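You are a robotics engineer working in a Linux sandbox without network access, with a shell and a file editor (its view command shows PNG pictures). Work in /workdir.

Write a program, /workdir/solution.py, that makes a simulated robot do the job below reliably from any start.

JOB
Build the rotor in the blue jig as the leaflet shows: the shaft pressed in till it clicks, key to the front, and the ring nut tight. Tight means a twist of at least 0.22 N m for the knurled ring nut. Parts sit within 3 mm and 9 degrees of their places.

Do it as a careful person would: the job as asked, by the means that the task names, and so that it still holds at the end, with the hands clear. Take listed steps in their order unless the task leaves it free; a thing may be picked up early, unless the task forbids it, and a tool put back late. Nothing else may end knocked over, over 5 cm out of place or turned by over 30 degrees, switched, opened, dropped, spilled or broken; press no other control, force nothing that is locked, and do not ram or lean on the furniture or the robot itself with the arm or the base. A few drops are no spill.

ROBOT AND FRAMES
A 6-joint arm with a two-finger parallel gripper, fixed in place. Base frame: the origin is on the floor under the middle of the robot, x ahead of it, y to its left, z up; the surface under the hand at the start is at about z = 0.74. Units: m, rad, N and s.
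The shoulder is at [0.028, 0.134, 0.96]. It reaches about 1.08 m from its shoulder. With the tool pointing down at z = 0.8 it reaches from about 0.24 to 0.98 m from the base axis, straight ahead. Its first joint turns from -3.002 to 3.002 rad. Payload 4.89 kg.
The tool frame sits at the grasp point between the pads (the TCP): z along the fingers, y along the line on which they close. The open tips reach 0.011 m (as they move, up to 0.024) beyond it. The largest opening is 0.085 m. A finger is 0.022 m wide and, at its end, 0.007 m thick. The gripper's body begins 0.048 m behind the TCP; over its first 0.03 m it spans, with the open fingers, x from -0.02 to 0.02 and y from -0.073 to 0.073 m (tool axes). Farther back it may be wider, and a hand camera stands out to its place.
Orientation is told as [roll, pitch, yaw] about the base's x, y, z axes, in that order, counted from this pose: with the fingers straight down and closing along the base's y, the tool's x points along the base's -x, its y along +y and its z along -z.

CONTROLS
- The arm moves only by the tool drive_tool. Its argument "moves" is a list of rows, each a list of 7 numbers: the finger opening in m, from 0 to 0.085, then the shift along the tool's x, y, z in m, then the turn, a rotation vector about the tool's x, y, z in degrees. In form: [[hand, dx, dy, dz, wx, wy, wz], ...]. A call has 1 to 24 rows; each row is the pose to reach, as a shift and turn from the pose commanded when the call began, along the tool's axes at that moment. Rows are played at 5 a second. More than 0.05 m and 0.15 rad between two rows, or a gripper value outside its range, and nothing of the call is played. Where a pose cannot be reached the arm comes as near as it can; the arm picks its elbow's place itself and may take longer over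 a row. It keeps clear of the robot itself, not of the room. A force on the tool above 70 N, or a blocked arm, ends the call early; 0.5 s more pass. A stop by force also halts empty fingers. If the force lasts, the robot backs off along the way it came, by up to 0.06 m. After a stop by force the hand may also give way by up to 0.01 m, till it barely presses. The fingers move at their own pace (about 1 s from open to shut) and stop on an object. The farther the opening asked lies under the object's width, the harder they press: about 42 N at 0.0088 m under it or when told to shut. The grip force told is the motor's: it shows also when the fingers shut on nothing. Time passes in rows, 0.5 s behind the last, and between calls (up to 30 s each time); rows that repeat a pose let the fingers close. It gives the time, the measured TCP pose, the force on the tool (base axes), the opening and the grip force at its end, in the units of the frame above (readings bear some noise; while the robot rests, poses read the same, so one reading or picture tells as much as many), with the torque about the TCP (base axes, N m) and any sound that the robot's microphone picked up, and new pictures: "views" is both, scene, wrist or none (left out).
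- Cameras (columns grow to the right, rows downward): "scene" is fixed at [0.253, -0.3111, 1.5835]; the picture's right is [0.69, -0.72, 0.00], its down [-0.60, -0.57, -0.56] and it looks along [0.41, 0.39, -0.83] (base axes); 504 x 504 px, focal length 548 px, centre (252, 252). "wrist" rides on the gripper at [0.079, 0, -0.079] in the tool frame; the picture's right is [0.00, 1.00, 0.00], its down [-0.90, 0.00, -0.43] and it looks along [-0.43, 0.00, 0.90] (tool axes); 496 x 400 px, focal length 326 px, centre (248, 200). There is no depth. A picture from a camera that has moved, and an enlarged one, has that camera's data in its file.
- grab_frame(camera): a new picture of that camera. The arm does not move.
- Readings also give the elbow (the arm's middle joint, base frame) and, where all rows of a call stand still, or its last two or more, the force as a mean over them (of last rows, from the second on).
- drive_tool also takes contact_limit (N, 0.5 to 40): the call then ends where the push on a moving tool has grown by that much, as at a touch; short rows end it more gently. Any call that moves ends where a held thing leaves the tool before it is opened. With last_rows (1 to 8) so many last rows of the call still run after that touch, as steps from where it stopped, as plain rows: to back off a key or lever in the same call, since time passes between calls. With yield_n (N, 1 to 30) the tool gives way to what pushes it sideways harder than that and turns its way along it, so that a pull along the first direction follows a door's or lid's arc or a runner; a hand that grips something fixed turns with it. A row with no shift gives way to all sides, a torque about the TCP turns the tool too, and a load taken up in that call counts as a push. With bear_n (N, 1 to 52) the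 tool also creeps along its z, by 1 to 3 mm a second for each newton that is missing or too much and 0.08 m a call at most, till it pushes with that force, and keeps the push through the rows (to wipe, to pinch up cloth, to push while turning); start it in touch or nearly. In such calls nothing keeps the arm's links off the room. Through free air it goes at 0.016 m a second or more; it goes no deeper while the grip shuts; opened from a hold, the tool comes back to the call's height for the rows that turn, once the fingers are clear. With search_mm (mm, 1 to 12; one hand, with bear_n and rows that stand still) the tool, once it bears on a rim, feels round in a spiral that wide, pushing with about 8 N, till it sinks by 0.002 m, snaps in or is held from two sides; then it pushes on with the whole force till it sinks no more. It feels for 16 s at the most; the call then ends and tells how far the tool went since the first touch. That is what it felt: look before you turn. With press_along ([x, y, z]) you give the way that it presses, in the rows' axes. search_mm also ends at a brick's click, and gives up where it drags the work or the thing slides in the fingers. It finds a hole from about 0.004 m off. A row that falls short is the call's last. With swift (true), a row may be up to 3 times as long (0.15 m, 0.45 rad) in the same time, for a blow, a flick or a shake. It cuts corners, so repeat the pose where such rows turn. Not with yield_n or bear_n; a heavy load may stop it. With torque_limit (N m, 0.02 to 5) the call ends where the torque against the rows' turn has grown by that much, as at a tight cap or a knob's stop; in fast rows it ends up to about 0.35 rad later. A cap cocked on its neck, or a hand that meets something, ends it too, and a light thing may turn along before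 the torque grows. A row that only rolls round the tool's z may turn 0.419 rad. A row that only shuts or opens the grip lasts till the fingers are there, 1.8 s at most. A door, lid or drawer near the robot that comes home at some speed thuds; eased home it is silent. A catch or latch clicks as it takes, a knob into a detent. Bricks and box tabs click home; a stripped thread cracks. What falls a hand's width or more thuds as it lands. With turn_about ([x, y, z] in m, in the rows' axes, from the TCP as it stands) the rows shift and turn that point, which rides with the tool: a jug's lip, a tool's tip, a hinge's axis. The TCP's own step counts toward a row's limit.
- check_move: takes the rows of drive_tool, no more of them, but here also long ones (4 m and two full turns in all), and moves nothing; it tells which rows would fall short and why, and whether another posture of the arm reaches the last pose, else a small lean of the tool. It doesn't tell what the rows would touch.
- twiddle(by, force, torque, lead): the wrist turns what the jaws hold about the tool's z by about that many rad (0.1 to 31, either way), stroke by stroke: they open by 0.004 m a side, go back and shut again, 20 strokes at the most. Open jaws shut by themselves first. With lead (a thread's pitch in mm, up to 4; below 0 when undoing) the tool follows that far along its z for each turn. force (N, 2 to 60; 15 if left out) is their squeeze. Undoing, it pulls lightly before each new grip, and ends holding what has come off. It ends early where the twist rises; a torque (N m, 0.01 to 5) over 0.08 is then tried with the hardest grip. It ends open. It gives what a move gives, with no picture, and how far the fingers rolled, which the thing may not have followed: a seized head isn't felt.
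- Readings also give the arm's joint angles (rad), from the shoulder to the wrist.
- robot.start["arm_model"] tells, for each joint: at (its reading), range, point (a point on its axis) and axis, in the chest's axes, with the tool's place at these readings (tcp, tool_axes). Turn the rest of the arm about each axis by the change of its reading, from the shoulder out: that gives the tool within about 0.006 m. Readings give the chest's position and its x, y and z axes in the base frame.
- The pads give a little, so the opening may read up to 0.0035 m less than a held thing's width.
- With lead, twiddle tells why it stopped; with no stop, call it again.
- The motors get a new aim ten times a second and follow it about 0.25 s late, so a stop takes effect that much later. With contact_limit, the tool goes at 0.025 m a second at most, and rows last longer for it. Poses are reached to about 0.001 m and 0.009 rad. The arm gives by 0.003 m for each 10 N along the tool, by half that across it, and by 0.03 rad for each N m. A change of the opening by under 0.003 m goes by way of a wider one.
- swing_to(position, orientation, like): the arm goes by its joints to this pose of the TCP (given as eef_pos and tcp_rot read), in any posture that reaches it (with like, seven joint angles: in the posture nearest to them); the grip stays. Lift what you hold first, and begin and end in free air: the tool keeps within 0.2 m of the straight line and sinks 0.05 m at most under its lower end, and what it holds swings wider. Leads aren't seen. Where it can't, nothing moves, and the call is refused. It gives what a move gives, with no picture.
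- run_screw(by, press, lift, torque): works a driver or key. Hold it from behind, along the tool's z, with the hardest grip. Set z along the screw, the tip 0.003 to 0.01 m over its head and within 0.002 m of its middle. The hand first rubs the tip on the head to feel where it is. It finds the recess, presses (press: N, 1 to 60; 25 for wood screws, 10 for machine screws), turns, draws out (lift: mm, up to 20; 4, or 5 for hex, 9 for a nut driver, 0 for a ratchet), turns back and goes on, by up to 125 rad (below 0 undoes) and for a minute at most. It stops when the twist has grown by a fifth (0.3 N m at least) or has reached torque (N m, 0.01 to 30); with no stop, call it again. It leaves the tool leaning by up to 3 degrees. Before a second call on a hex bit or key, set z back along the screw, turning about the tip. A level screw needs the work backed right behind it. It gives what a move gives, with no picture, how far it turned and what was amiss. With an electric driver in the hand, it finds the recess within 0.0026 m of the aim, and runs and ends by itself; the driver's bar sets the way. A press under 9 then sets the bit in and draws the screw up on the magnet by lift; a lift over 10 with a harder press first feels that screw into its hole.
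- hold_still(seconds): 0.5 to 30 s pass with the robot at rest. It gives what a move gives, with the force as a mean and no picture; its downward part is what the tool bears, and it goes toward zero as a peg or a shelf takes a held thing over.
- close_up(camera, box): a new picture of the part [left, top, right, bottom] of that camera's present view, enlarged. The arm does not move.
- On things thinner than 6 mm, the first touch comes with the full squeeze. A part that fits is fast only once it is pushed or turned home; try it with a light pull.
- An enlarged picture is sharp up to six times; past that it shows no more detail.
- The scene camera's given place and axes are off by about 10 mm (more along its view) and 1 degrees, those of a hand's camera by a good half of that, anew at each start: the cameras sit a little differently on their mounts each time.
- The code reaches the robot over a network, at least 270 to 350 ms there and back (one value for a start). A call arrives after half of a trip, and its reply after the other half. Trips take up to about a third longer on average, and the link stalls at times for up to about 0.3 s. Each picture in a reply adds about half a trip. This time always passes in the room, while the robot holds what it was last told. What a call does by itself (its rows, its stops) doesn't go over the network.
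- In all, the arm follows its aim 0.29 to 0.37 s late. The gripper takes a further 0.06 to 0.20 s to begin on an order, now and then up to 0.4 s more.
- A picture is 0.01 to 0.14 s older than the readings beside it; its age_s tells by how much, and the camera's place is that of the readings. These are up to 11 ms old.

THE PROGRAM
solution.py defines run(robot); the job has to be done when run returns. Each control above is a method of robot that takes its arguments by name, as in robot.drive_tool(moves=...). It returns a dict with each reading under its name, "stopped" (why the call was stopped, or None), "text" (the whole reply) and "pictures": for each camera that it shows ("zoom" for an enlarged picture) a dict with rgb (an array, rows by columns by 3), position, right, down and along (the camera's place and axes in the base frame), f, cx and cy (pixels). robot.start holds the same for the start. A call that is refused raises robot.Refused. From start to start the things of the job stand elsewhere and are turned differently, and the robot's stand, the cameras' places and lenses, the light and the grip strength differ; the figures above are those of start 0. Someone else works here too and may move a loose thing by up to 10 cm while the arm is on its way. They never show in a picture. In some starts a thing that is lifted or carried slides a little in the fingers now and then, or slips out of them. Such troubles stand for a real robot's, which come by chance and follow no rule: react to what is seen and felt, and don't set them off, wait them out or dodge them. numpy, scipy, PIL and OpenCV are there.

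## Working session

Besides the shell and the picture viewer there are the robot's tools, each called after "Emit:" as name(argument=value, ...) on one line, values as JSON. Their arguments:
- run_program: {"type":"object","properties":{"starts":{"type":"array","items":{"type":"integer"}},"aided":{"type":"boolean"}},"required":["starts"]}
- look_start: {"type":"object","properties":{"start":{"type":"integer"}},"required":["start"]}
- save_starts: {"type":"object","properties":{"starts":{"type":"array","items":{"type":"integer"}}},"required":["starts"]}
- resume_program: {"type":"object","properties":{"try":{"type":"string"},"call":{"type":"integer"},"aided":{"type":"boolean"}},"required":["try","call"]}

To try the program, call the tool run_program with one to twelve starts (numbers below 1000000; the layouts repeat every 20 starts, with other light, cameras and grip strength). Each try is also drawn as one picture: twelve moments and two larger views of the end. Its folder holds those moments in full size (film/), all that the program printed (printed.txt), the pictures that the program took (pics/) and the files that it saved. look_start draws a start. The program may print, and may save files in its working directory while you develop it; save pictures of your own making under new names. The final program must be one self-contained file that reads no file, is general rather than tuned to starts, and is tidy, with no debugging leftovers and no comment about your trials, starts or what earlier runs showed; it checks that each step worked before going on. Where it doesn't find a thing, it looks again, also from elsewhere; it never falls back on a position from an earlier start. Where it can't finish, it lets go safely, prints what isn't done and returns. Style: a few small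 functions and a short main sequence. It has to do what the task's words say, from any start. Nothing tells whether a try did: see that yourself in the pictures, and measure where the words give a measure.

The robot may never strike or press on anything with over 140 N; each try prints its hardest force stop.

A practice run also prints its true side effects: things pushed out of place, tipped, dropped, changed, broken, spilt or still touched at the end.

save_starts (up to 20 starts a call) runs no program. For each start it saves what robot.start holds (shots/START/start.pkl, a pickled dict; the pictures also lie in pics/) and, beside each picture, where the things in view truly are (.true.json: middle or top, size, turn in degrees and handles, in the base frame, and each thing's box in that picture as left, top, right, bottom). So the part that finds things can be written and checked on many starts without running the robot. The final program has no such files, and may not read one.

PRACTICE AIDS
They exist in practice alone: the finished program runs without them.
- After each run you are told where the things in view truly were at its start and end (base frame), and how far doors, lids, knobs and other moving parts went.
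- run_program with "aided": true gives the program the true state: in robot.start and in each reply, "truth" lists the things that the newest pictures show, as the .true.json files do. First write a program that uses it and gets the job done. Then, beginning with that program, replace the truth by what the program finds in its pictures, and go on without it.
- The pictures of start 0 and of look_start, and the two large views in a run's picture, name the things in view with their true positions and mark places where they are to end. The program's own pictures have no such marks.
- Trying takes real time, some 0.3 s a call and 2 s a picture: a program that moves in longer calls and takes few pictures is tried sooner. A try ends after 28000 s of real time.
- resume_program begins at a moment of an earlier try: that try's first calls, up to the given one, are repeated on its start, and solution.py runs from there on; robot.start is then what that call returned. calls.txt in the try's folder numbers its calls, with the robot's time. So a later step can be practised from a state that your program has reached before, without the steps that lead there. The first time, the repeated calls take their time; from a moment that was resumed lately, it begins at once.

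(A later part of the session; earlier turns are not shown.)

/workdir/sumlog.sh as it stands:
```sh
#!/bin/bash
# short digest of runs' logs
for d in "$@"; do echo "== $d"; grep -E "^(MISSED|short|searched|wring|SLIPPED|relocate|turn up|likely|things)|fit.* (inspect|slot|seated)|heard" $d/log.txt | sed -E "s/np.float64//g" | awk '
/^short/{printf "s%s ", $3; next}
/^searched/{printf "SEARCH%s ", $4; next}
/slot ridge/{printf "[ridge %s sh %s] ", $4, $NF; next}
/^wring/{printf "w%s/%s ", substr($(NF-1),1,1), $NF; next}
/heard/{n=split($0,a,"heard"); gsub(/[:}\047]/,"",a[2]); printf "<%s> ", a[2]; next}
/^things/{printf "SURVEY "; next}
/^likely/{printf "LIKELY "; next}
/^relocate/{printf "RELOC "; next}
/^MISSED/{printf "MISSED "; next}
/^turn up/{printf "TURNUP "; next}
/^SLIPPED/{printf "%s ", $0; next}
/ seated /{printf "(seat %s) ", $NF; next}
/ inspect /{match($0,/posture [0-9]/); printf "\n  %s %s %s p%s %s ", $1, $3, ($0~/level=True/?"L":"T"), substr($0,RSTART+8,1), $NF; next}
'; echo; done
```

```bash
cd /workdir; ./sumlog.sh runs/028_start0 runs/028_start9 runs/028_start14 | cut -c1-400; cat dev.py
```

```text
== runs/028_start0
SURVEY SURVEY SURVEY < thud> SLIPPED (seat 93) (seat 93) SURVEY SURVEY LIKELY 
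  fit019 shaft L p2 93 
  fit020 shaft T p2 93 
  fit021 shaft L p2 93 
  fit022 shaft T p2 93 
  fit023 shaft L p0 93 
  fit024 shaft T p1 93 
  fit025 shaft L p1 93 
  fit026 shaft T p1 93 
  fit027 shaft L p2 93 
  fit028 shaft T p2 93 
  fit029 shaft L p2 93 
  fit030 shaft T p2 93 
  fit031 shaft L p1 93 
  fit032 shaft T p1 93 
  fit033 shaft L p2 93 
  fit034 shaft T p2 93 
  fit035 shaft L p2 93 
  fit036 shaft T p2 93 SURVEY LIKELY 
  fit040 shaft L p0 93 
  fit041 shaft T p0 93 
  fit042 shaft L p2 93 
  fit043 shaft T p2 93 
  fit044 shaft L p1 93 
  fit045 shaft T p1 93 
  fit046 shaft L p2 93 
  fit047 shaft T p2 93 
  fit048 shaft L p2 93 
  fit049 shaft T p2 93 
  fit050 shaft L p0 93 
  fit051 shaft T p1 93 
  fit052 shaft L p2 93 
  fit053 shaft T p2 93 
  fit054 shaft L p1 93 
  fit055 shaft T p1 93 
  fit056 shaft L p2 93 
  fit057 shaft T p2 93 SURVEY LIKELY 
  fit061 shaft L p0 93 
  fit062 shaft T p0 93 
  fit063 shaft L p2 93 
  fit064 shaft T p2 93 
  fit065 shaft L p2 93 
  fit066 shaft T p1 93 
  fit067 shaft L p2 93 
  fit068 shaft T p0 93 
  fit069 shaft L p1 93 
  fit070 shaft T p2 93 
  fit071 shaft L p2 93 
  fit072 shaft T p2 93 
  fit073 shaft L p2 93 
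  fit074 shaft T p2 93 
  fit075 shaft L p1 93 
  fit076 shaft T p1 93 
  fit077 shaft L p2 93 
  fit078 shaft T p2 93 
== runs/028_start9
SURVEY SURVEY SURVEY SLIPPED (seat 87) (seat 87) SURVEY SURVEY LIKELY 
  fit019 shaft L p2 87 
  fit020 shaft T p2 87 
  fit021 shaft L p1 87 
  fit022 shaft T p0 87 RELOC < thud> SLIPPED (seat 95) (seat 95) SURVEY SURVEY LIKELY 
  fit031 shaft L p0 95 RELOC 
  fit032 shaft L p0 95 TURNUP 
  fit033 shaft L p2 0 SLIPPED (seat 0) (seat 0) SURVEY SURVEY LIKELY 
  fit045 shaft L p2 0 
  fit046 shaft T p2 0 
  fit047 shaft L p0 0 
  fit048 shaft T p0 0 
  fit049 shaft L p0 0 
  fit050 shaft T p0 0 
  fit051 shaft L p2 0 
  fit052 shaft T p2 0 < snap> s-0.0 (seat 0) 
  fit057 end L p0 0 SLIPPED (seat 12) (seat 12) SURVEY SURVEY 
  fit061 end L p0 0 s-2.1 (seat 0) 
  fit065 lamination L p0 0 < thud> SLIPPED (seat 0) (seat 0) SURVEY 
  fit069 lamination L p0 0 s-2.3 (seat 0) 
  fit073 lamination L p0 0 s0.5 (seat 0) < thud, thud> SLIPPED [ridge 0.7 sh 1.00] SURVEY s-2.4 [ridge 8.9 sh 1.00] s-2.1 [ridge 1.4 sh 0.56] [ridge 5.5 sh 1.00] SLIPPED [ridge 0.5 sh 1.00] SURVEY s-2.5 [ridge 6.3 sh 1.00] SURVEY LIKELY 
  fit096 magnet L p0 90 RELOC 
  fit097 magnet L p0 90 TURNUP 
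  fit098 magnet L p2 0.85 
  fit099 magnet T p2 0.85 s-2.3 [ridge 7.6 sh 1.00] SURVEY LIKELY 
  fit103 end L p0 12 
  fit104 end T p0 12 RELOC 
  fit105 end L p0 0 s0.6 (seat 0) 
  fit109 ring L p0 0 SLIPPED (seat 0) (seat 0) SURVEY 
  fit113 ring L p0 0 s10.9 wF/0.0 wF/0.05 wT/-0.19 wT/-0.22 wF/0.27 wF/0.25 wF/0.26 wF/0.23 wF/0.19 wF/0.24 (seat 0) 
  fit117 ball L p0 0 SLIPPED (seat 14) (seat 14) SURVEY SURVEY LIKELY 
  fit121 ball L p1 14 
  fit122 ball T p1 14 
  fit123 ball L p1 14 
  fit124 ball T p1 14 
  fit125 ball L p1 14 
  fit126 ball T p1 14 
  fit127 ball L p1 14 
  fit128 ball T p1 14 
  fit129 ball L p1 14 
  fit130 ball T p1 14 
  fit131 ball L p1 14 
  fit132 ball T p1 14 
  fit133 ball L p1 14 
  fit134 ball T p1 14 
  fit135 ball L p1 14 
  fit136 ball T p1 14 
  fit137 ball L p1 14 
  fit138 ball T p1 14 SURVEY LIKELY 
  fit139 ball L p1 14 
  fit140 ball T p1 14 
  fit141 ball L p1 14 
  fit142 ball T p1 14 
  fit143 ball L p1 14 
  fit144 ball T p1 14 
  fit145 ball L p1 14 
  fit146 ball T p1 14 
  fit147 ball L p1 14 
  fit148 ball T p1 14 
  fit149 ball L p1 14 
  fit150 ball T p1 14 
  fit151 ball L p1 14 
  fit152 ball T p1 14 
  fit153 ball L p1 14 
  fit154 ball T p1 14 
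  fit155 ball L p1 14 
  fit156 ball T p1 14 SURVEY LIKELY 
  fit157 ball L p1 14 
  fit158 ball T p1 14 
  fit159 ball L p1 14 
  fit160 ball T p1 14 
  fit161 ball L p1 14 
  fit162 ball T p1 14 
  fit163 ball L p1 14 
  fit164 ball T p1 14 
  fit165 ball L p1 14 
  fit166 ball T p1 14 
  fit167 ball L p1 14 
  fit168 ball T p1 14 
  fit169 ball L p1 14 
  fit170 ball T p1 14 
  fit171 ball L p1 14 
  fit172 ball T p0 14 RELOC MISSED 
  fit173 ball L p1 14 
  fit174 ball T p1 14 
  fit175 ball L p1 14 
  fit176 ball T p1 14 
== runs/028_start14
SURVEY SURVEY SURVEY SURVEY LIKELY 
  fit009 shaft L p2 0 
  fit010 shaft T p2 0 
  fit011 shaft L p1 0 
  fit012 shaft T p2 0 
  fit013 shaft L p2 0 
  fit014 shaft T p1 0 
  fit015 shaft L p2 0 
  fit016 shaft T p2 0 SLIPPED (seat 90) (seat 90) SURVEY SURVEY LIKELY 
  fit027 shaft L p1 90 
  fit028 shaft T p0 90 RELOC 
  fit029 shaft L p0 95 TURNUP 
  fit030 shaft L p2 0 < snap> s-0.0 (seat 0) 
  fit035 end L p0 0 SLIPPED (seat 0) (seat 0) SURVEY 
  fit039 end L p0 0 s30.2 s0.1 (seat 0) 
  fit044 lamination L p0 0 SLIPPED (seat 180) (seat 180) SURVEY 
  fit048 lamination L p0 180 RELOC 
  fit049 lamination L p0 180 (seat 180) (seat 180) SURVEY 
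  fit053 lamination L p0 180 s1.0 (seat 180) 
  fit057 lamination L p0 0 s0.4 (seat 0) < thud> SLIPPED [ridge 0.9 sh 1.00] SURVEY s-0.1 [ridge 1.5 sh 0.50] [ridge 6.6 sh 1.00] s-2.0 [ridge 6.1 sh 1.00] s-1.8 [ridge 1.2 sh 0.59] [ridge 4.8 sh 1.00] SURVEY LIKELY 
  fit078 magnet L p1 90 RELOC 
  fit079 magnet L p1 90 TURNUP 
  fit080 magnet L p2 0 
  fit081 magnet T p2 0 s-1.1 [ridge 6.6 sh 1.00] 
  fit085 end L p0 0 s0.7 (seat 0) 
  fit089 ring L p0 0 SLIPPED (seat 90) (seat 90) SURVEY 
  fit093 ring L p1 90 
  fit094 ring T p1 90 SURVEY 
  fit095 ring L p2 90 
  fit096 ring T p2 90 LIKELY 
  fit097 ring L p0 90 
  fit098 ring T p0 90 
  fit099 ring L p2 90 
  fit100 ring T p2 90 
  fit101 ring L p2 90 
  fit102 ring T p2 90 
  fit103 ring L p2 90 
  fit104 ring T p2 90 
  fit105 ring L p2 90 
  fit106 ring T p2 90 
  fit107 ring L p2 90 
  fit108 ring T p2 90 
  fit109 ring L p2 90 
  fit110 ring T p2 90 
  fit111 ring L p2 90 
  fit112 ring T p2 90 
  fit113 ring L p2 90 
  fit114 ring T p2 90 SURVEY 
  fit115 ring L p2 90 
  fit116 ring T p2 90 LIKELY 
  fit117 ring L p0 90 
  fit118 ring T p1 90 
  fit119 ring L p2 90 
  fit120 ring T p2 90 
  fit121 ring L p2 90 
  fit122 ring T p2 90 
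  fit123 ring L p2 90 
  fit124 ring T p2 90 
  fit125 ring L p2 90 
  fit126 ring T p2 90 
  fit127 ring L p2 90 
  fit128 ring T p2 90 
  fit129 ring L p2 90 
  fit130 ring T p2 90 
  fit131 ring L p2 90 
  fit132 ring T p2 90 
  fit133 ring L p2 90 
  fit134 ring T p2 90 SURVEY 
  fit135 ring L p0 90 
  fit136 ring T p2 90 LIKELY 
  fit137 ring L p1 90 
  fit138 ring T p1 90 
  fit139 ring L p2 90 
  fit140 ring T p2 90 
  fit141 ring L p2 90 
  fit142 ring T p2 90 
  fit143 ring L p2 90 
  fit144 ring T p2 90 
  fit145 ring L p2 90 
  fit146 ring T p2 90 
  fit147 ring L p2 90 
  fit148 ring T p2 90 
  fit149 ring L p1 90 
  fit150 ring T p2 90 
  fit151 ring L p2 90 
  fit152 ring T p2 90 
  fit153 ring L p2 90 
  fit154 ring T p2 90 
import json,glob,pickle,sys,time
from PIL import Image
exec(''.join(open(f).read() for f in sorted(glob.glob('/workdir/src/*.py'))))
np.set_printoptions(precision=3,suppress=True,linewidth=160)
def pic(path):
    d=json.load(open(path[:-4]+'.json')); d['rgb']=np.array(Image.open(path).convert('RGB')); return d
def draw(v,E,k=1):
    im=cv2.resize(v.rgb.clip(0,255).astype(np.uint8),None,fx=k,fy=k,interpolation=cv2.INTER_CUBIC)
    for u in v.project(E[:,:3]): cv2.circle(im,tuple(np.round(((u+.5)*k-.5)*8).astype(int).tolist()),8,(255,0,0),-1,cv2.LINE_AA,3)
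    return im
def show(ims,cols,out='v/a.png',scale=1):
    if scale!=1: ims=[cv2.resize(np.clip(i,0,255).astype(np.uint8),None,fx=scale,fy=scale,interpolation=cv2.INTER_AREA) for i in ims]
    h=max(i.shape[0] for i in ims);w=max(i.shape[1] for i in ims);rows=(len(ims)+cols-1)//cols
    M=np.zeros((h*rows,w*cols,3),np.uint8)
    for k,i in enumerate(ims): M[(k//cols)*h:(k//cols)*h+i.shape[0],(k%cols)*w:(k%cols)*w+i.shape[1]]=np.clip(i,0,255)
    cv2.imwrite(out,M[...,::-1])
def unkeep(path):
    d=pickle.load(open(path,'rb')); v=View.__new__(View); v.__dict__.update(d['view']); v.rgb=cv2.imdecode(v.rgb,1).astype(np.float32); d['view']=v; d['file']=path
    if ' was ' in d.get('name',''):
        d['was']=at(*np.array(eval(d['name'].split(' was ')[1]))*np.r_[[MM]*3,[DEG]*3])
    return d
def load_run(run,key=''):
    out=[unkeep(f) for f in sorted(glob.glob(f'/workdir/runs/{run}/fit*.pkl'))]
    return [d for d in out if d['name'].startswith(key)]
```

```bash
cd /workdir; grep -vE "^   t=" runs/028_start14/log.txt | head -30 | cut -c1-330; echo; grep -n -B3 -A45 "short by 10.9" runs/028_start9/log.txt | cut -c1-200
```

```text
things 1 [('lamination pack', [710, 328]), ('lamination pack', [708, 185]), ('end ring', [522, 60]), ('tray', [784, 156]), ('jig', [686, 26]), ('other', [858, 78]), ('end ring', [604, -105]), ('ring nut', [618, -200]), ('tray', [742, -184]), ('ring nut', [628, -356])]
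things 2 [('jig', [726, -10]), ('ring nut', [664, -248]), ('lamination pack', [733, 313]), ('lamination pack', [737, 165]), ('ring nut', [678, -409]), ('end ring', [646, -149]), ('end ring', [558, 23]), ('lamination pack', [815, 159])]
fit001 jig view: [727.4, -10.9, 773.2, 0.3, -0.4, -179.9] share 1.00
fit002 jig view: [726.5, -11.5, 775.1, 0.1, -0.6, -179.7] share 0.95
fit003 jig view: [728.3, -11.4, 773.5, 0.5, -0.5, 179.9] share 1.00
fit004 jig view: [731.7, -11.5, 774.4, 0.2, 0.2, -179.8] share 1.00
fit005 jig view: [731.5, -11.0, 773.9, 0.2, 0.1, -179.8] share 0.98
fit006 jig view: [728.4, -10.7, 774.0, 0.4, -0.5, -179.9] share 1.00
fit007 jig view: [728.2, -7.8, 773.9, -0.2, -0.7, -180.0] share 1.00
fit008 jig view: [727.0, -6.8, 773.3, -0.2, -0.6, -180.0] share 1.00
mount [ 1.09  1.99 -3.07 -8.    5.09  2.63] jig [729.9, -8.9, 777.8, -0.0, -0.0, -179.9] rms 0.65
camera [-76.8, 0.1, 79.0, 154.6, -0.0, 89.9] bias [ 0.31  0.52 -0.  ] res 0.22
things 3 [('jig', [731, -7]), ('ring nut', [669, -244]), ('lamination pack', [738, 317]), ('lamination pack', [743, 168]), ('ring nut', [683, -407]), ('end ring', [563, 27]), ('end ring', [652, -144]), ('lamination pack', [821, 161])]
things 4 [('jig', [732, -7]), ('ring nut', [669, -245]), ('ring nut', [682, -407]), ('lamination pack', [739, 317]), ('lamination pack', [743, 167]), ('end ring', [652, -143]), ('tray', [792, -224]), ('lamination pack', [817, 164]), ('end ring', [562, 28]), ('other', [859, 136]), ('other', [832, 230])]
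likely [[859.0, 136.0], [832.0, 230.0], [696.0, -9.0], [808.0, 159.0], [777.0, -172.0], [772.0, -133.0], [775.0, -268.0], [771.0, -313.0], [775.0, -223.0]]
fit009 inspect shaft level=True posture 2 of [0.21, 0.26, 0.31]: [836.5, 145.7, 851.0, 0.0, 0.0, 166.2] share 0.31 TRUE [810.0, 160.0, 803.0] top 858 yaw -50.0 tilt 0
fit010 inspect shaft level=False posture 2 of [0.21, 0.26, 0.31, 0.17, 0.16, 0.4]: [842.4, 149.9, 855.7, -19.4, -6.4, -101.1] share 0.40 TRUE [810.0, 160.0, 803.0] top 858 yaw -50.0 tilt 0
fit011 inspect shaft level=True posture 1 of [0.21, 0.22, 0.22]: [822.5, 221.1, 757.2, 0.0, -0.0, 89.7] share 0.22 TRUE [810.0, 160.0, 803.0] top 858 yaw -50.0 tilt 0
fit012 inspect shaft level=False posture 2 of [0.21, 0.22, 0.22, 0.17, 0.18, 0.39]: [817.2, 202.5, 844.5, 5.9, 13.1, 59.2] share 0.39 TRUE [810.0, 160.0, 803.0] top 858 yaw -50.0 tilt 0
fit013 inspect shaft level=True posture 2 of [0.35, 0.32, 0.36]: [709.4, -7.5, 851.0, 0.0, 0.0, 167.9] share 0.36 TRUE [810.0, 160.0, 803.0] top 858 yaw -50.0 tilt 0
fit014 inspect shaft level=False posture 1 of [0.35, 0.32, 0.36, 0.34, 0.36, 0.36]: [693.7, -7.3, 770.8, 0.8, 1.3, 87.1] share 0.36 TRUE [810.0, 160.0, 803.0] top 858 yaw -50.0 tilt 0
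fit015 inspect shaft level=True posture 2 of [0.45, 0.44, 0.72]: [809.7, 160.9, 851.0, 0.0, 0.0, -141.8] share 0.72 TRUE [810.0, 160.0, 803.0] top 858 yaw -50.0 tilt 0
fit016 inspect shaft level=False posture 2 of [0.45, 0.44, 0.72, 0.41, 0.38, 0.86]: [809.8, 161.0, 858.3, -0.0, -0.0, -139.7] share 0.86 TRUE [810.0, 160.0, 803.0] top 858 yaw -50.0 tilt 0
fit017 find shaft: [809.6, 161.2, 858.3, -0.0, 0.0, -139.2] share 0.85 TRUE [810.0, 160.0, 803.0] top 858 yaw -50.0 tilt 0
grip [809.6, 161.2, 860.4, 0.0, 0.0, 40.8] clearance 0.015
fit018 near shaft: [810.2, 161.2, 858.3, -0.0, -0.0, -140.0] share 0.92 TRUE [810.0, 160.0, 803.0] top 858 yaw -50.0 tilt 0
SLIPPED
fit019 seated shaft [-2.3, 1.5, 1.4, 0.0, -0.0, 3.1]: [732.2, -10.4, 870.2, -0.0, -0.0, -176.8] share 0.13 TRUE [760.0, 38.0, 757.0] top 773 yaw 3.0 tilt 90
fit020 seated shaft [1.2, -7.0, 2.7, -16.2, 14.4, -7.2]: [728.7, -1.9, 871.5, -16.2, 14.4, 172.9] share 0.18 TRUE [760.0, 38.0, 757.0] top 773 yaw 3.0 tilt 90
things 5 [('jig', [732, 15]), ('ring nut', [669, -244]), ('ring nut', [683, -407]), ('lamination pack', [739, 317]), ('lamination pack', [743, 168]), ('end ring', [652, -143]), ('tray', [792, -223]), ('stand', [814, 164]), ('end ring', [563, 28])]

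555-   t=1422.8 [630.2, -10.5, 900.1, 0.1, 0.4, -0.2] F[-0.3, 0.2, 0.2] M[0.0, 0.03, 0.02] w=34.1 g=20.5  
556-at mouth [0.31 0.06 0.33 4.02]
557-   t=1426.0 [630.1, -10.4, 872.2, 0.0, 0.4, -0.2] F[0.9, 0.1, 0.2] M[-0.12, -0.05, -0.01] w=34.1 g=20.9 stopped in row 12: the force on the tool changed by as much as was asked; the commanded po 
558:short by 10.9 [ 0.41  0.01 28.23  4.02]
559-   t=1469.9 [630.8, -9.9, 870.1, -0.3, 0.5, -89.9] F[-0.5, 0.7, 0.8] M[-0.02, 0.01, 0.05] w=51.3 g=0.0  {'fingers rolled': 10.996, 'strokes': 5}
560-   t=1471.6 [630.8, -9.9, 870.1, -0.3, 0.5, -89.9] F[0.2, -0.4, 0.6] M[-0.01, -0.01, 0.0] w=46.0 g=0.0  
561-   t=1475.4 [630.9, -10.2, 867.0, -0.2, 0.5, 5.9] F[-0.1, -0.7, -0.2] M[0.02, -0.02, 0.01] w=46.0 g=0.0  
562-   t=1479.0 [631.0, -10.1, 864.0, -0.0, 0.2, 87.9] F[-0.4, -0.1, 0.0] M[-0.02, 0.0, -0.03] w=46.0 g=0.1  
563-   t=1480.2 [630.4, -11.0, 864.0, -0.0, 0.2, 87.9] F[0.4, -0.5, -0.1] M[0.03, -0.01, -0.01] w=46.0 g=0.2  
564-   t=1481.5 [630.2, -10.0, 863.2, -0.0, 0.2, 87.9] F[0.7, -0.1, -0.1] M[-0.01, 0.01, -0.01] w=46.0 g=0.1  
565-   t=1482.7 [631.0, -11.0, 863.7, -0.0, 0.2, 87.9] F[0.3, 0.8, 0.0] M[0.0, 0.02, 0.0] w=46.0 g=0.1  
566-   t=1483.9 [631.0, -10.9, 863.7, -0.0, 0.2, 87.9] F[0.3, -0.5, -0.2] M[0.01, -0.02, -0.01] w=46.0 g=0.0  
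567-   t=1485.7 [630.5, -10.6, 863.9, -0.0, 0.2, 87.9] F[0.2, 0.5, -1.1] M[-0.01, -0.04, 0.01] w=33.7 g=20.8  
568-   t=1488.4 [630.6, -10.2, 862.8, 0.1, 0.0, -88.2] F[2.8, -1.3, -0.5] M[0.0, -0.03, 0.0] w=33.7 g=20.4  
569-wring {'torque_limit': 0.23} False 0.0
570-   t=1490.0 [629.8, -9.6, 864.5, 0.1, 0.0, -87.9] F[0.5, -0.1, 0.6] M[-0.02, 0.02, 0.0] w=45.8 g=0.1  
571-   t=1493.8 [630.1, -10.9, 863.3, -0.1, -0.1, 6.4] F[-0.1, 0.3, 1.1] M[0.01, 0.01, 0.0] w=45.8 g=0.1  
572-   t=1497.5 [630.8, -11.1, 864.4, -0.1, 0.2, 88.0] F[1.0, 0.0, 0.2] M[-0.03, 0.01, 0.0] w=45.8 g=0.1  
573-   t=1541.7 [630.8, -10.1, 861.6, -0.5, 0.5, -2.1] F[0.2, 0.2, -0.1] M[-0.01, -0.01, -0.05] w=51.1 g=0.0  {'fingers rolled': 10.996, 'strokes': 5}
574-   t=1543.3 [630.8, -10.1, 861.6, -0.5, 0.5, -2.1] F[-0.7, -0.7, 0.2] M[-0.03, 0.01, -0.02] w=45.7 g=0.0  
575-   t=1547.2 [630.2, -10.0, 864.3, 0.0, 0.5, 88.1] F[0.3, -0.2, 0.1] M[0.0, -0.01, 0.02] w=46.2 g=0.2  
576-   t=1548.5 [630.2, -10.0, 864.3, 0.0, 0.5, 88.1] F[-1.0, -0.6, 1.1] M[0.0, 0.02, 0.0] w=46.2 g=0.1  
577-   t=1549.7 [630.0, -10.8, 864.5, 0.0, 0.5, 88.1] F[-0.2, -0.6, -0.6] M[0.01, -0.03, -0.03] w=46.2 g=0.1  
578-   t=1551.0 [631.1, -10.5, 864.4, 0.0, 0.5, 88.1] F[0.2, -0.7, 0.1] M[0.0, -0.01, -0.04] w=46.2 g=0.0  
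579-   t=1552.2 [631.1, -10.5, 864.5, 0.0, 0.5, 88.1] F[1.0, -0.5, -0.8] M[-0.02, 0.0, 0.01] w=46.2 g=0.1  
580-   t=1554.0 [630.6, -10.5, 864.5, 0.2, 0.5, 88.1] F[-1.6, 1.0, -0.5] M[0.01, 0.1, 0.02] w=33.9 g=20.7  
581-   t=1556.8 [630.9, -10.1, 863.5, -0.1, -0.1, -88.3] F[-0.8, 4.6, 0.6] M[0.04, 0.01, 0.05] w=33.9 g=21.0  
582-wring {'torque_limit': 0.23} False 0.05
583-   t=1558.7 [631.0, -11.5, 864.5, -0.1, 0.0, -88.3] F[0.7, 0.8, 0.4] M[0.0, 0.02, -0.03] w=46.0 g=0.0  
584-   t=1562.6 [630.8, -10.0, 864.6, -0.1, 0.1, 6.8] F[0.8, 0.1, 0.2] M[0.01, 0.0, -0.01] w=46.0 g=0.1  
585-   t=1566.3 [629.8, -10.0, 864.3, 0.0, 0.0, 88.2] F[-0.2, 0.4, 0.7] M[-0.05, -0.01, 0.02] w=46.0 g=0.0  
586-   t=1608.5 [630.7, -10.2, 862.6, -0.3, -0.4, -75.5] F[0.1, 0.7, 0.5] M[-0.04, -0.02, 0.0] w=51.2 g=0.0 the twist at the wrist rose to the torque asked for {'fingers rolled': 9.687, 'strokes': 5}
587-   t=1610.1 [630.8, -10.2, 862.6, -0.3, -0.4, -75.5] F[0.5, 0.0, -0.7] M[0.02, -0.03, -0.02] w=46.4 g=0.1  
588-   t=1613.8 [630.4, -10.0, 862.9, -0.2, -0.5, 13.1] F[0.2, -0.3, -0.6] M[-0.01, 0.04, -0.04] w=46.4 g=0.2  
589-   t=1617.2 [630.1, -9.8, 864.4, -0.3, 0.0, 88.2] F[0.4, 0.2, -0.5] M[0.01, -0.01, -0.01] w=46.4 g=0.1  
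590-   t=1618.4 [630.5, -11.2, 864.4, -0.3, -0.1, 88.1] F[0.8, 0.2, 0.2] M[0.01, -0.02, 0.0] w=46.4 g=0.0  
591-   t=1619.6 [630.4, -10.7, 864.5, -0.3, 0.0, 88.1] F[0.2, -0.4, -0.1] M[0.04, 0.02, 0.03] w=46.4 g=0.1  
592-   t=1621.5 [630.5, -10.7, 864.5, -0.3, 0.0, 88.1] F[0.9, 0.1, -0.6] M[0.0, 0.01, -0.04] w=33.7 g=20.9  
593-   t=1622.6 [630.7, -9.7, 864.7, 0.0, -0.1, 81.9] F[0.4, 0.2, 0.0] M[0.0, 0.09, -0.19] w=34.0 g=20.6 stopped in row 2: the torque grew by the amount asked; the commanded pose is now the measu 
594-wring {'torque_limit': 0.23} True -0.19
595-   t=1624.5 [630.3, -10.6, 864.6, -0.1, -0.1, 85.4] F[-0.1, -0.8, -0.4] M[0.03, 0.0, 0.01] w=45.8 g=0.0  
596-   t=1625.9 [631.2, -10.4, 863.8, -0.1, -0.1, 87.9] F[-0.5, 0.4, -0.1] M[0.0, -0.01, -0.05] w=45.8 g=0.1  
597-   t=1627.1 [630.5, -10.7, 864.0, -0.1, -0.1, 87.9] F[-0.3, 0.0, 0.4] M[0.01, -0.02, -0.02] w=45.8 g=0.1  
598-   t=1628.9 [630.6, -10.6, 864.0, -0.1, -0.1, 87.9] F[-0.2, 0.7, 0.4] M[0.02, -0.02, 0.0] w=33.9 g=21.0  
599-   t=1630.2 [630.7, -10.8, 863.8, 0.1, -0.2, 74.4] F[-0.2, 0.3, 0.7] M[0.03, 0.07, -0.22] w=33.6 g=21.1 stopped in row 3: the torque grew by the amount asked; the commanded pose is now the measu 
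600-wring {'torque_limit': 0.23} True -0.22
601-   t=1631.9 [630.6, -10.4, 864.0, -0.2, -0.1, 79.2] F[-0.2, -0.2, 0.1] M[0.02, 0.01, -0.01] w=45.9 g=0.0  
602-   t=1633.5 [630.6, -10.4, 863.9, -0.2, -0.1, 87.6] F[0.2, 0.2, -0.1] M[-0.04, -0.01, -0.01] w=45.9 g=0.0  
603-   t=1635.4 [630.6, -10.4, 864.0, -0.2, -0.1, 87.6] F[0.4, 0.0, 1.0] M[-0.01, -0.02, 0.01] w=33.6 g=21.1  
```

```bash
cd /workdir; sed -n 603,650p runs/028_start9/log.txt | cut -c1-200; for d in runs/02[3-8]_start*; do echo -n "$d g=$(grep -B1 '^wring {}' $d/log.txt | grep -o ' g=[0-9.]*' | tail -1 | cut -d= -f2) : "; grep '^wring {}' $d/log.txt | awk '{printf "%s ", $NF}'; echo; done
```

```text
   t=1635.4 [630.6, -10.4, 864.0, -0.2, -0.1, 87.6] F[0.4, 0.0, 1.0] M[-0.01, -0.02, 0.01] w=33.6 g=21.1  
   t=1638.0 [630.8, -10.8, 864.4, -0.1, 0.1, -87.5] F[-0.7, 0.0, -0.1] M[0.02, -0.03, 0.27] w=33.6 g=20.5  
wring {} False 0.27
   t=1639.8 [630.8, -10.8, 864.4, -0.1, 0.1, -88.2] F[-0.5, -0.9, 0.1] M[0.02, 0.01, -0.03] w=46.0 g=0.0  
   t=1643.7 [630.6, -10.4, 864.5, 0.1, 0.1, 6.9] F[0.4, 0.1, 0.2] M[-0.02, 0.0, 0.01] w=46.0 g=0.0  
   t=1647.3 [630.4, -10.6, 863.6, 0.1, 0.1, 88.0] F[0.1, -0.2, -0.6] M[0.0, -0.01, 0.0] w=46.0 g=0.0  
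   t=1649.1 [630.7, -10.6, 863.8, 0.1, 0.1, 87.9] F[1.4, 0.1, 0.1] M[0.05, -0.02, -0.02] w=34.0 g=20.8  
   t=1651.9 [630.3, -9.4, 864.2, 0.2, -0.1, -87.6] F[2.4, 1.6, 0.1] M[0.04, -0.02, 0.25] w=34.0 g=20.9  
wring {} False 0.25
   t=1653.8 [630.0, -10.3, 864.1, 0.2, -0.0, -87.8] F[0.8, 0.1, -0.3] M[0.01, -0.01, -0.01] w=45.9 g=0.0  
   t=1657.6 [630.9, -10.4, 864.3, 0.0, 0.0, 6.6] F[-0.7, -0.3, -0.3] M[0.01, -0.01, -0.02] w=45.9 g=0.0  
   t=1661.2 [630.8, -10.8, 864.4, 0.1, -0.1, 87.9] F[-0.1, -0.1, -1.1] M[0.01, 0.03, 0.01] w=45.9 g=0.1  
   t=1663.0 [630.6, -10.8, 864.5, 0.1, -0.1, 87.8] F[-0.5, 0.7, 0.0] M[-0.01, 0.0, 0.0] w=34.0 g=20.5  
   t=1665.7 [630.6, -10.1, 864.1, -0.1, 0.1, -87.5] F[-0.9, -0.4, 0.6] M[0.02, 0.04, 0.26] w=34.0 g=20.5  
wring {} False 0.26
   t=1667.5 [630.7, -10.1, 864.1, -0.1, 0.1, -88.1] F[0.1, -0.1, 0.6] M[0.0, -0.04, 0.0] w=46.1 g=0.0  
   t=1671.3 [631.6, -10.1, 865.2, 0.0, 0.1, 6.5] F[0.0, -0.5, 0.2] M[0.0, 0.01, 0.0] w=46.1 g=0.0  
   t=1674.9 [631.7, -10.0, 865.2, 0.1, 0.1, 88.1] F[-0.5, 0.6, 0.0] M[-0.03, -0.02, 0.02] w=46.1 g=0.1  
   t=1676.2 [630.8, -11.2, 865.0, 0.1, 0.1, 88.0] F[-0.1, 0.3, -0.6] M[0.02, 0.0, 0.0] w=46.1 g=0.0  
   t=1677.4 [629.8, -10.7, 865.2, 0.1, 0.1, 88.1] F[-0.3, 0.7, 0.1] M[-0.03, 0.0, -0.02] w=46.1 g=0.0  
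   t=1678.7 [630.3, -9.7, 865.0, 0.1, 0.1, 88.1] F[0.1, -0.4, -0.6] M[0.03, -0.02, 0.0] w=46.1 g=0.1  
   t=1679.9 [630.7, -10.8, 865.0, 0.1, 0.1, 88.0] F[-0.4, 0.2, 0.3] M[0.02, 0.0, -0.01] w=46.1 g=0.1  
   t=1681.8 [630.6, -10.4, 865.3, 0.1, 0.1, 88.1] F[-0.3, 0.6, 0.1] M[0.03, 0.0, 0.03] w=34.1 g=20.6  
   t=1684.4 [630.6, -10.8, 864.6, -0.1, 0.0, -87.4] F[-0.5, 0.5, -1.0] M[0.0, -0.07, 0.23] w=33.7 g=20.8  
wring {} False 0.23
   t=1686.2 [630.7, -10.8, 864.6, -0.1, -0.0, -88.1] F[1.0, -0.5, 0.2] M[-0.01, -0.03, -0.02] w=46.0 g=0.0  
   t=1690.0 [630.8, -10.9, 865.5, 0.0, 0.0, 6.7] F[-0.2, 0.9, 0.8] M[-0.02, 0.01, -0.01] w=46.0 g=0.1  
   t=1693.7 [630.5, -10.8, 864.7, 0.1, -0.1, 88.0] F[0.0, 1.1, -0.5] M[0.02, 0.03, -0.02] w=46.0 g=0.1  
   t=1696.2 [630.6, -10.8, 864.9, 0.0, -0.1, 87.9] F[-0.2, -0.1, -0.1] M[0.02, -0.03, 0.01] w=34.0 g=21.1  
   t=1698.8 [630.6, -10.6, 864.4, 0.1, -0.1, -87.5] F[-0.9, -0.4, 1.3] M[0.0, 0.02, 0.19] w=33.8 g=20.9  
wring {} False 0.19
   t=1700.5 [630.6, -10.6, 864.4, 0.1, -0.1, -88.1] F[-0.7, 0.3, 0.5] M[-0.03, 0.0, 0.02] w=45.7 g=0.0  
   t=1704.3 [630.6, -10.6, 864.8, -0.1, 0.1, 6.6] F[-0.5, 0.1, -0.8] M[-0.05, 0.01, -0.02] w=45.7 g=0.0  
   t=1707.9 [630.8, -10.4, 865.0, 0.0, 0.0, 88.1] F[0.2, -0.1, 0.9] M[-0.01, 0.03, 0.04] w=45.7 g=0.0  
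   t=1709.7 [630.6, -10.3, 865.0, 0.1, 0.0, 88.1] F[-1.3, 0.0, 0.1] M[0.01, 0.07, -0.03] w=34.2 g=20.6  
   t=1712.4 [630.8, -10.7, 864.7, -0.4, 0.0, -87.4] F[-3.0, -1.9, -0.1] M[-0.01, 0.03, 0.24] w=33.5 g=20.9  
wring {} False 0.24
   t=1714.2 [630.8, -10.7, 864.8, -0.2, -0.2, -87.8] F[0.0, -0.1, -0.4] M[-0.02, 0.03, 0.0] w=46.3 g=0.1  
   t=1715.7 [630.8, -10.6, 864.8, -0.2, -0.2, -87.8] F[-0.1, 0.3, 0.7] M[0.0, 0.0, -0.02] w=46.3 g=0.1  
   t=1720.3 [630.4, -10.1, 914.6, 0.1, -0.2, -0.1] F[0.3, 0.3, -0.3] M[-0.02, 0.02, -0.04] w=46.3 g=0.1  
fit116 seated ring nut [0.4, -0.3, 0.8, -0.0, 0.0, -0.0]: [630.2, -10.2, 849.6, 0.0, 0.0, -179.9] share 0.85 TRUE [630.0, -10.0, 842.0] top 849 yaw 100.0 tilt 0
   t=1724.9 [577.3, -114.5, 914.8, -0.2, -0.2, -50.2] F[-0.5, 0.5, 0.3] M[0.04, 0.0, 0.01] w=85.0 g=0.1  
   t=1730.2 [576.3, -113.2, 915.6, 0.0, 0.0, 50.0] F[-0.6, -0.7, -0.3] M[-0.03, -0.01, 0.0] w=85.0 g=0.1  
fit117 inspect ball bearing level=True posture 0 of [1.0, 0.5]: [573.5, -115.5, 748.0, -0.0, -0.0, -0.0] share 1.00 TRUE [573.0, -115.0, 744.0] top 748 yaw 41.0 tilt 0
grip [573.5, -115.5, 765.1, 0.0, 0.0, 0.0] clearance 0.015
   t=1736.3 [571.9, -116.8, 784.0, 0.2, 0.1, 0.3] F[-0.5, -0.1, -0.2] M[0.0, 0.02, -0.01] w=37.5 g=0.2  
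fit118 near ball bearing: [573.0, -115.3, 748.0, -0.0, -0.0, -0.0] share 1.00 TRUE [573.0, -115.0, 744.0] top 748 yaw 41.0 tilt 0
   t=1738.7 [574.0, -114.5, 766.2, 0.2, 0.1, -0.2] F[-0.6, 0.8, -0.1] M[0.01, 0.02, 0.02] w=37.5 g=0.0  
runs/023_start44 g=28.6 : 0.33 0.24 0.23 0.22 0.19 0.24 
runs/023_start46 g=22.4 : 0.17 0.24 0.28 0.35 0.29 0.28 
runs/023_start47 g=23.3 : 0.23 0.25 0.31 0.34 0.32 0.27 
runs/023_start48 g=41.9 : 0.37 
runs/023_start49 g=38.6 : 0.33 0.3 0.3 0.3 0.26 0.29 
runs/023_start50 g=32.4 : 0.37 
runs/023_start51 g=39.7 : 0.4 
runs/023_start52 g=38.4 : 0.35 0.43 
runs/023_start53 g=30.6 : 0.35 0.44 
runs/023_start54 g=31.5 : 0.42 
runs/023_start55 g=23.3 : 0.22 0.27 0.3 0.33 0.29 0.3 
runs/023_start56 g=38.5 : 0.48 
runs/024_start57 g=34.9 : 0.41 
runs/024_start58 g=39.7 : 0.41 
runs/024_start59 g=30.2 : 0.26 0.37 
runs/024_start60 g=23.7 : 0.18 0.25 0.28 0.35 0.26 0.34 
runs/024_start61 g=39.4 : 0.35 0.44 
runs/024_start62 g=23.7 : 0.18 0.19 0.0 0.14 0.12 0.2 
runs/024_start63 g=44.0 : 0.4 
runs/024_start64 g=34.4 : 0.26 0.27 0.3 0.33 0.34 0.4 
runs/024_start65 g=28.8 : 0.23 0.25 0.3 0.26 0.35 0.29 
runs/024_start70 g=22.3 : 0.32 0.15 0.16 0.14 0.23 0.2 
runs/024_start74 g=38.8 : 0.44 
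runs/024_start75 g=27.3 : 0.3 0.3 0.25 0.24 0.27 0.23 
runs/025_start0 g= : 
runs/025_start1 g= : 
runs/025_start10 g= : 
runs/025_start11 g= : 
runs/025_start2 g= : 
runs/025_start3 g= : 
runs/025_start4 g= : 
runs/025_start5 g= : 
runs/025_start6 g= : 
runs/025_start7 g= : 
runs/025_start8 g= : 
runs/025_start9 g= : 
runs/026_start0 g= : 
runs/026_start1 g= : 
runs/026_start10 g= : 
runs/026_start11 g= : 
runs/026_start2 g= : 
runs/026_start3 g= : 
runs/026_start4 g= : 
runs/026_start5 g= : 
runs/026_start6 g= : 
runs/026_start7 g= : 
runs/026_start8 g= : 
runs/026_start9 g= : 
runs/027_start10 g= : 
runs/027_start11 g=30.5 : 0.28 0.24 0.26 0.21 0.2 0.28 
runs/027_start12 g=39.3 : 0.39 
runs/027_start13 g=25.8 : 0.32 0.28 0.24 0.24 0.21 0.21 
runs/027_start14 g= : 
runs/027_start15 g=36.8 : 0.26 0.2 0.31 0.31 0.35 0.32 
runs/027_start16 g=33.0 : 0.42 
runs/027_start17 g= : 
runs/027_start18 g= : 
runs/027_start19 g= : 
runs/027_start8 g= : 
runs/027_start9 g= : 
runs/028_start0 g= : 
runs/028_start1 g= : 
runs/028_start14 g= : 
runs/028_start17 g= : 
runs/028_start18 g=41.1 : 0.41 
runs/028_start19 g=19.4 : 0.24 0.2 0.22 0.28 0.13 0.19 
runs/028_start2 g=29.9 : 0.27 0.3 0.32 0.31 0.25 0.24 
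runs/028_start3 g=23.9 : 0.13 0.17 0.22 0.24 0.33 0.31 
runs/028_start4 g= : 
runs/028_start5 g=35.9 : 0.22 0.28 0.29 0.33 0.32 0.34 
runs/028_start8 g=34.6 : 0.37 
runs/028_start9 g=20.9 : 0.27 0.25 0.26 0.23 0.19 0.24 
```

```bash
cd /workdir; for d in runs/02[1-4]_start*; do n=$(grep -c '^SLIPPED' $d/log.txt); if [ $n -gt 0 ]; then echo -n "$d $n: "; grep -E "^(SLIPPED|fit... near)" $d/log.txt | grep -B1 SLIPPED | grep near | awk '{printf "%s ", $3}'; echo; fi; done; ./sumlog.sh runs/028_start17 | cut -c1-200 | head -70
```

```text
runs/021_start25 2: magnet: magnet: 
runs/021_start27 1: lamination 
runs/021_start28 1: shaft: 
runs/021_start29 1: magnet: 
runs/021_start30 2: lamination end 
runs/021_start31 1: shaft: 
runs/022_start28 2: lamination lamination 
runs/022_start31 1: lamination 
runs/022_start37 2: end end 
runs/022_start38 1: end 
runs/022_start43 1: end 
runs/022_start44 1: lamination 
runs/022_start45 4: lamination lamination magnet: magnet: 
runs/023_start47 2: lamination lamination 
runs/023_start52 1: ball 
runs/023_start56 3: magnet: magnet: magnet: 
runs/024_start59 1: magnet: 
runs/024_start63 3: magnet: magnet: magnet: 
== runs/028_start17
SURVEY SURVEY SURVEY SLIPPED (seat 82) (seat 82) SURVEY SURVEY LIKELY 
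  fit019 shaft L p2 82 
  fit020 shaft T p2 82 
  fit021 shaft L p1 82 
  fit022 shaft T p0 82 RELOC 
  fit023 shaft L p0 95 TURNUP 
  fit024 shaft L p2 0 
  fit025 shaft T p2 0 SLIPPED (seat 0) (seat 0) SURVEY SURVEY LIKELY 
  fit037 shaft L p2 0 
  fit038 shaft T p2 0 
  fit039 shaft L p2 0 
  fit040 shaft T p2 0 
  fit041 shaft L p2 0 
  fit042 shaft T p2 0 
  fit043 shaft L p2 0 s20.1 (seat 0) (seat 0) SURVEY SURVEY LIKELY 
  fit057 shaft L p2 0 s20.2 s18.2 SEARCH15.2 s18.8 SEARCH15.0 (seat 93) (seat 93) SURVEY SURVEY LIKELY 
  fit072 shaft L p1 93 RELOC < thud> SLIPPED (seat 95) (seat 95) SURVEY SURVEY LIKELY 
  fit081 shaft L p0 95 RELOC MISSED 
  fit082 shaft L p0 95 RELOC MISSED 
  fit083 shaft L p0 95 RELOC MISSED 
  fit084 shaft L p0 95 RELOC MISSED 
  fit085 shaft L p0 95 RELOC MISSED 
  fit086 shaft L p0 95 RELOC MISSED 
  fit087 shaft L p0 95 RELOC MISSED 
  fit088 shaft L p0 95 RELOC MISSED 
  fit089 shaft L p0 95 RELOC MISSED 
  fit090 shaft L p0 95 RELOC MISSED 
  fit091 shaft L p2 95 
  fit092 shaft T p2 95 
  fit093 shaft L p2 95 
  fit094 shaft T p2 95 
  fit095 shaft L p2 95 
  fit096 shaft T p2 95 
  fit097 shaft L p0 95 
  fit098 shaft T p1 95 
  fit099 shaft L p0 95 
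  fit100 shaft T p0 95 
  fit101 shaft L p1 95 
  fit102 shaft T p1 95 
  fit103 shaft L p2 95 
  fit104 shaft T p2 95 
  fit105 shaft L p0 95 
  fit106 shaft T p1 95 SURVEY LIKELY 
  fit110 shaft L p0 95 RELOC MISSED 
  fit111 shaft L p0 95 RELOC MISSED 
  fit112 shaft L p0 95 RELOC MISSED 
  fit113 shaft L p0 95 RELOC MISSED 
  fit114 shaft L p0 95 RELOC MISSED 
  fit115 shaft L p0 95 RELOC MISSED 
  fit116 shaft L p0 95 RELOC MISSED 
  fit117 shaft L p0 95 RELOC MISSED 
  fit118 shaft L p0 95 RELOC MISSED 
  fit119 shaft L p0 95 RELOC MISSED 
  fit120 shaft L p2 95 
  fit121 shaft T p2 95 
  fit122 shaft L p2 95 
  fit123 shaft T p2 95 
  fit124 shaft L p2 95 
  fit125 shaft T p2 95 
  fit126 shaft L p2 95 
  fit127 shaft T p2 95 
  fit128 shaft L p0 95 
  fit129 shaft T p0 95 
  fit130 shaft L p2 95 
  fit131 shaft T p2 95 
  fit132 shaft L p2 95 
  fit133 shaft T p2 95 
  fit134 shaft L p0 95 
  fit135 shaft T p0 95 SURVEY LIKELY 
```

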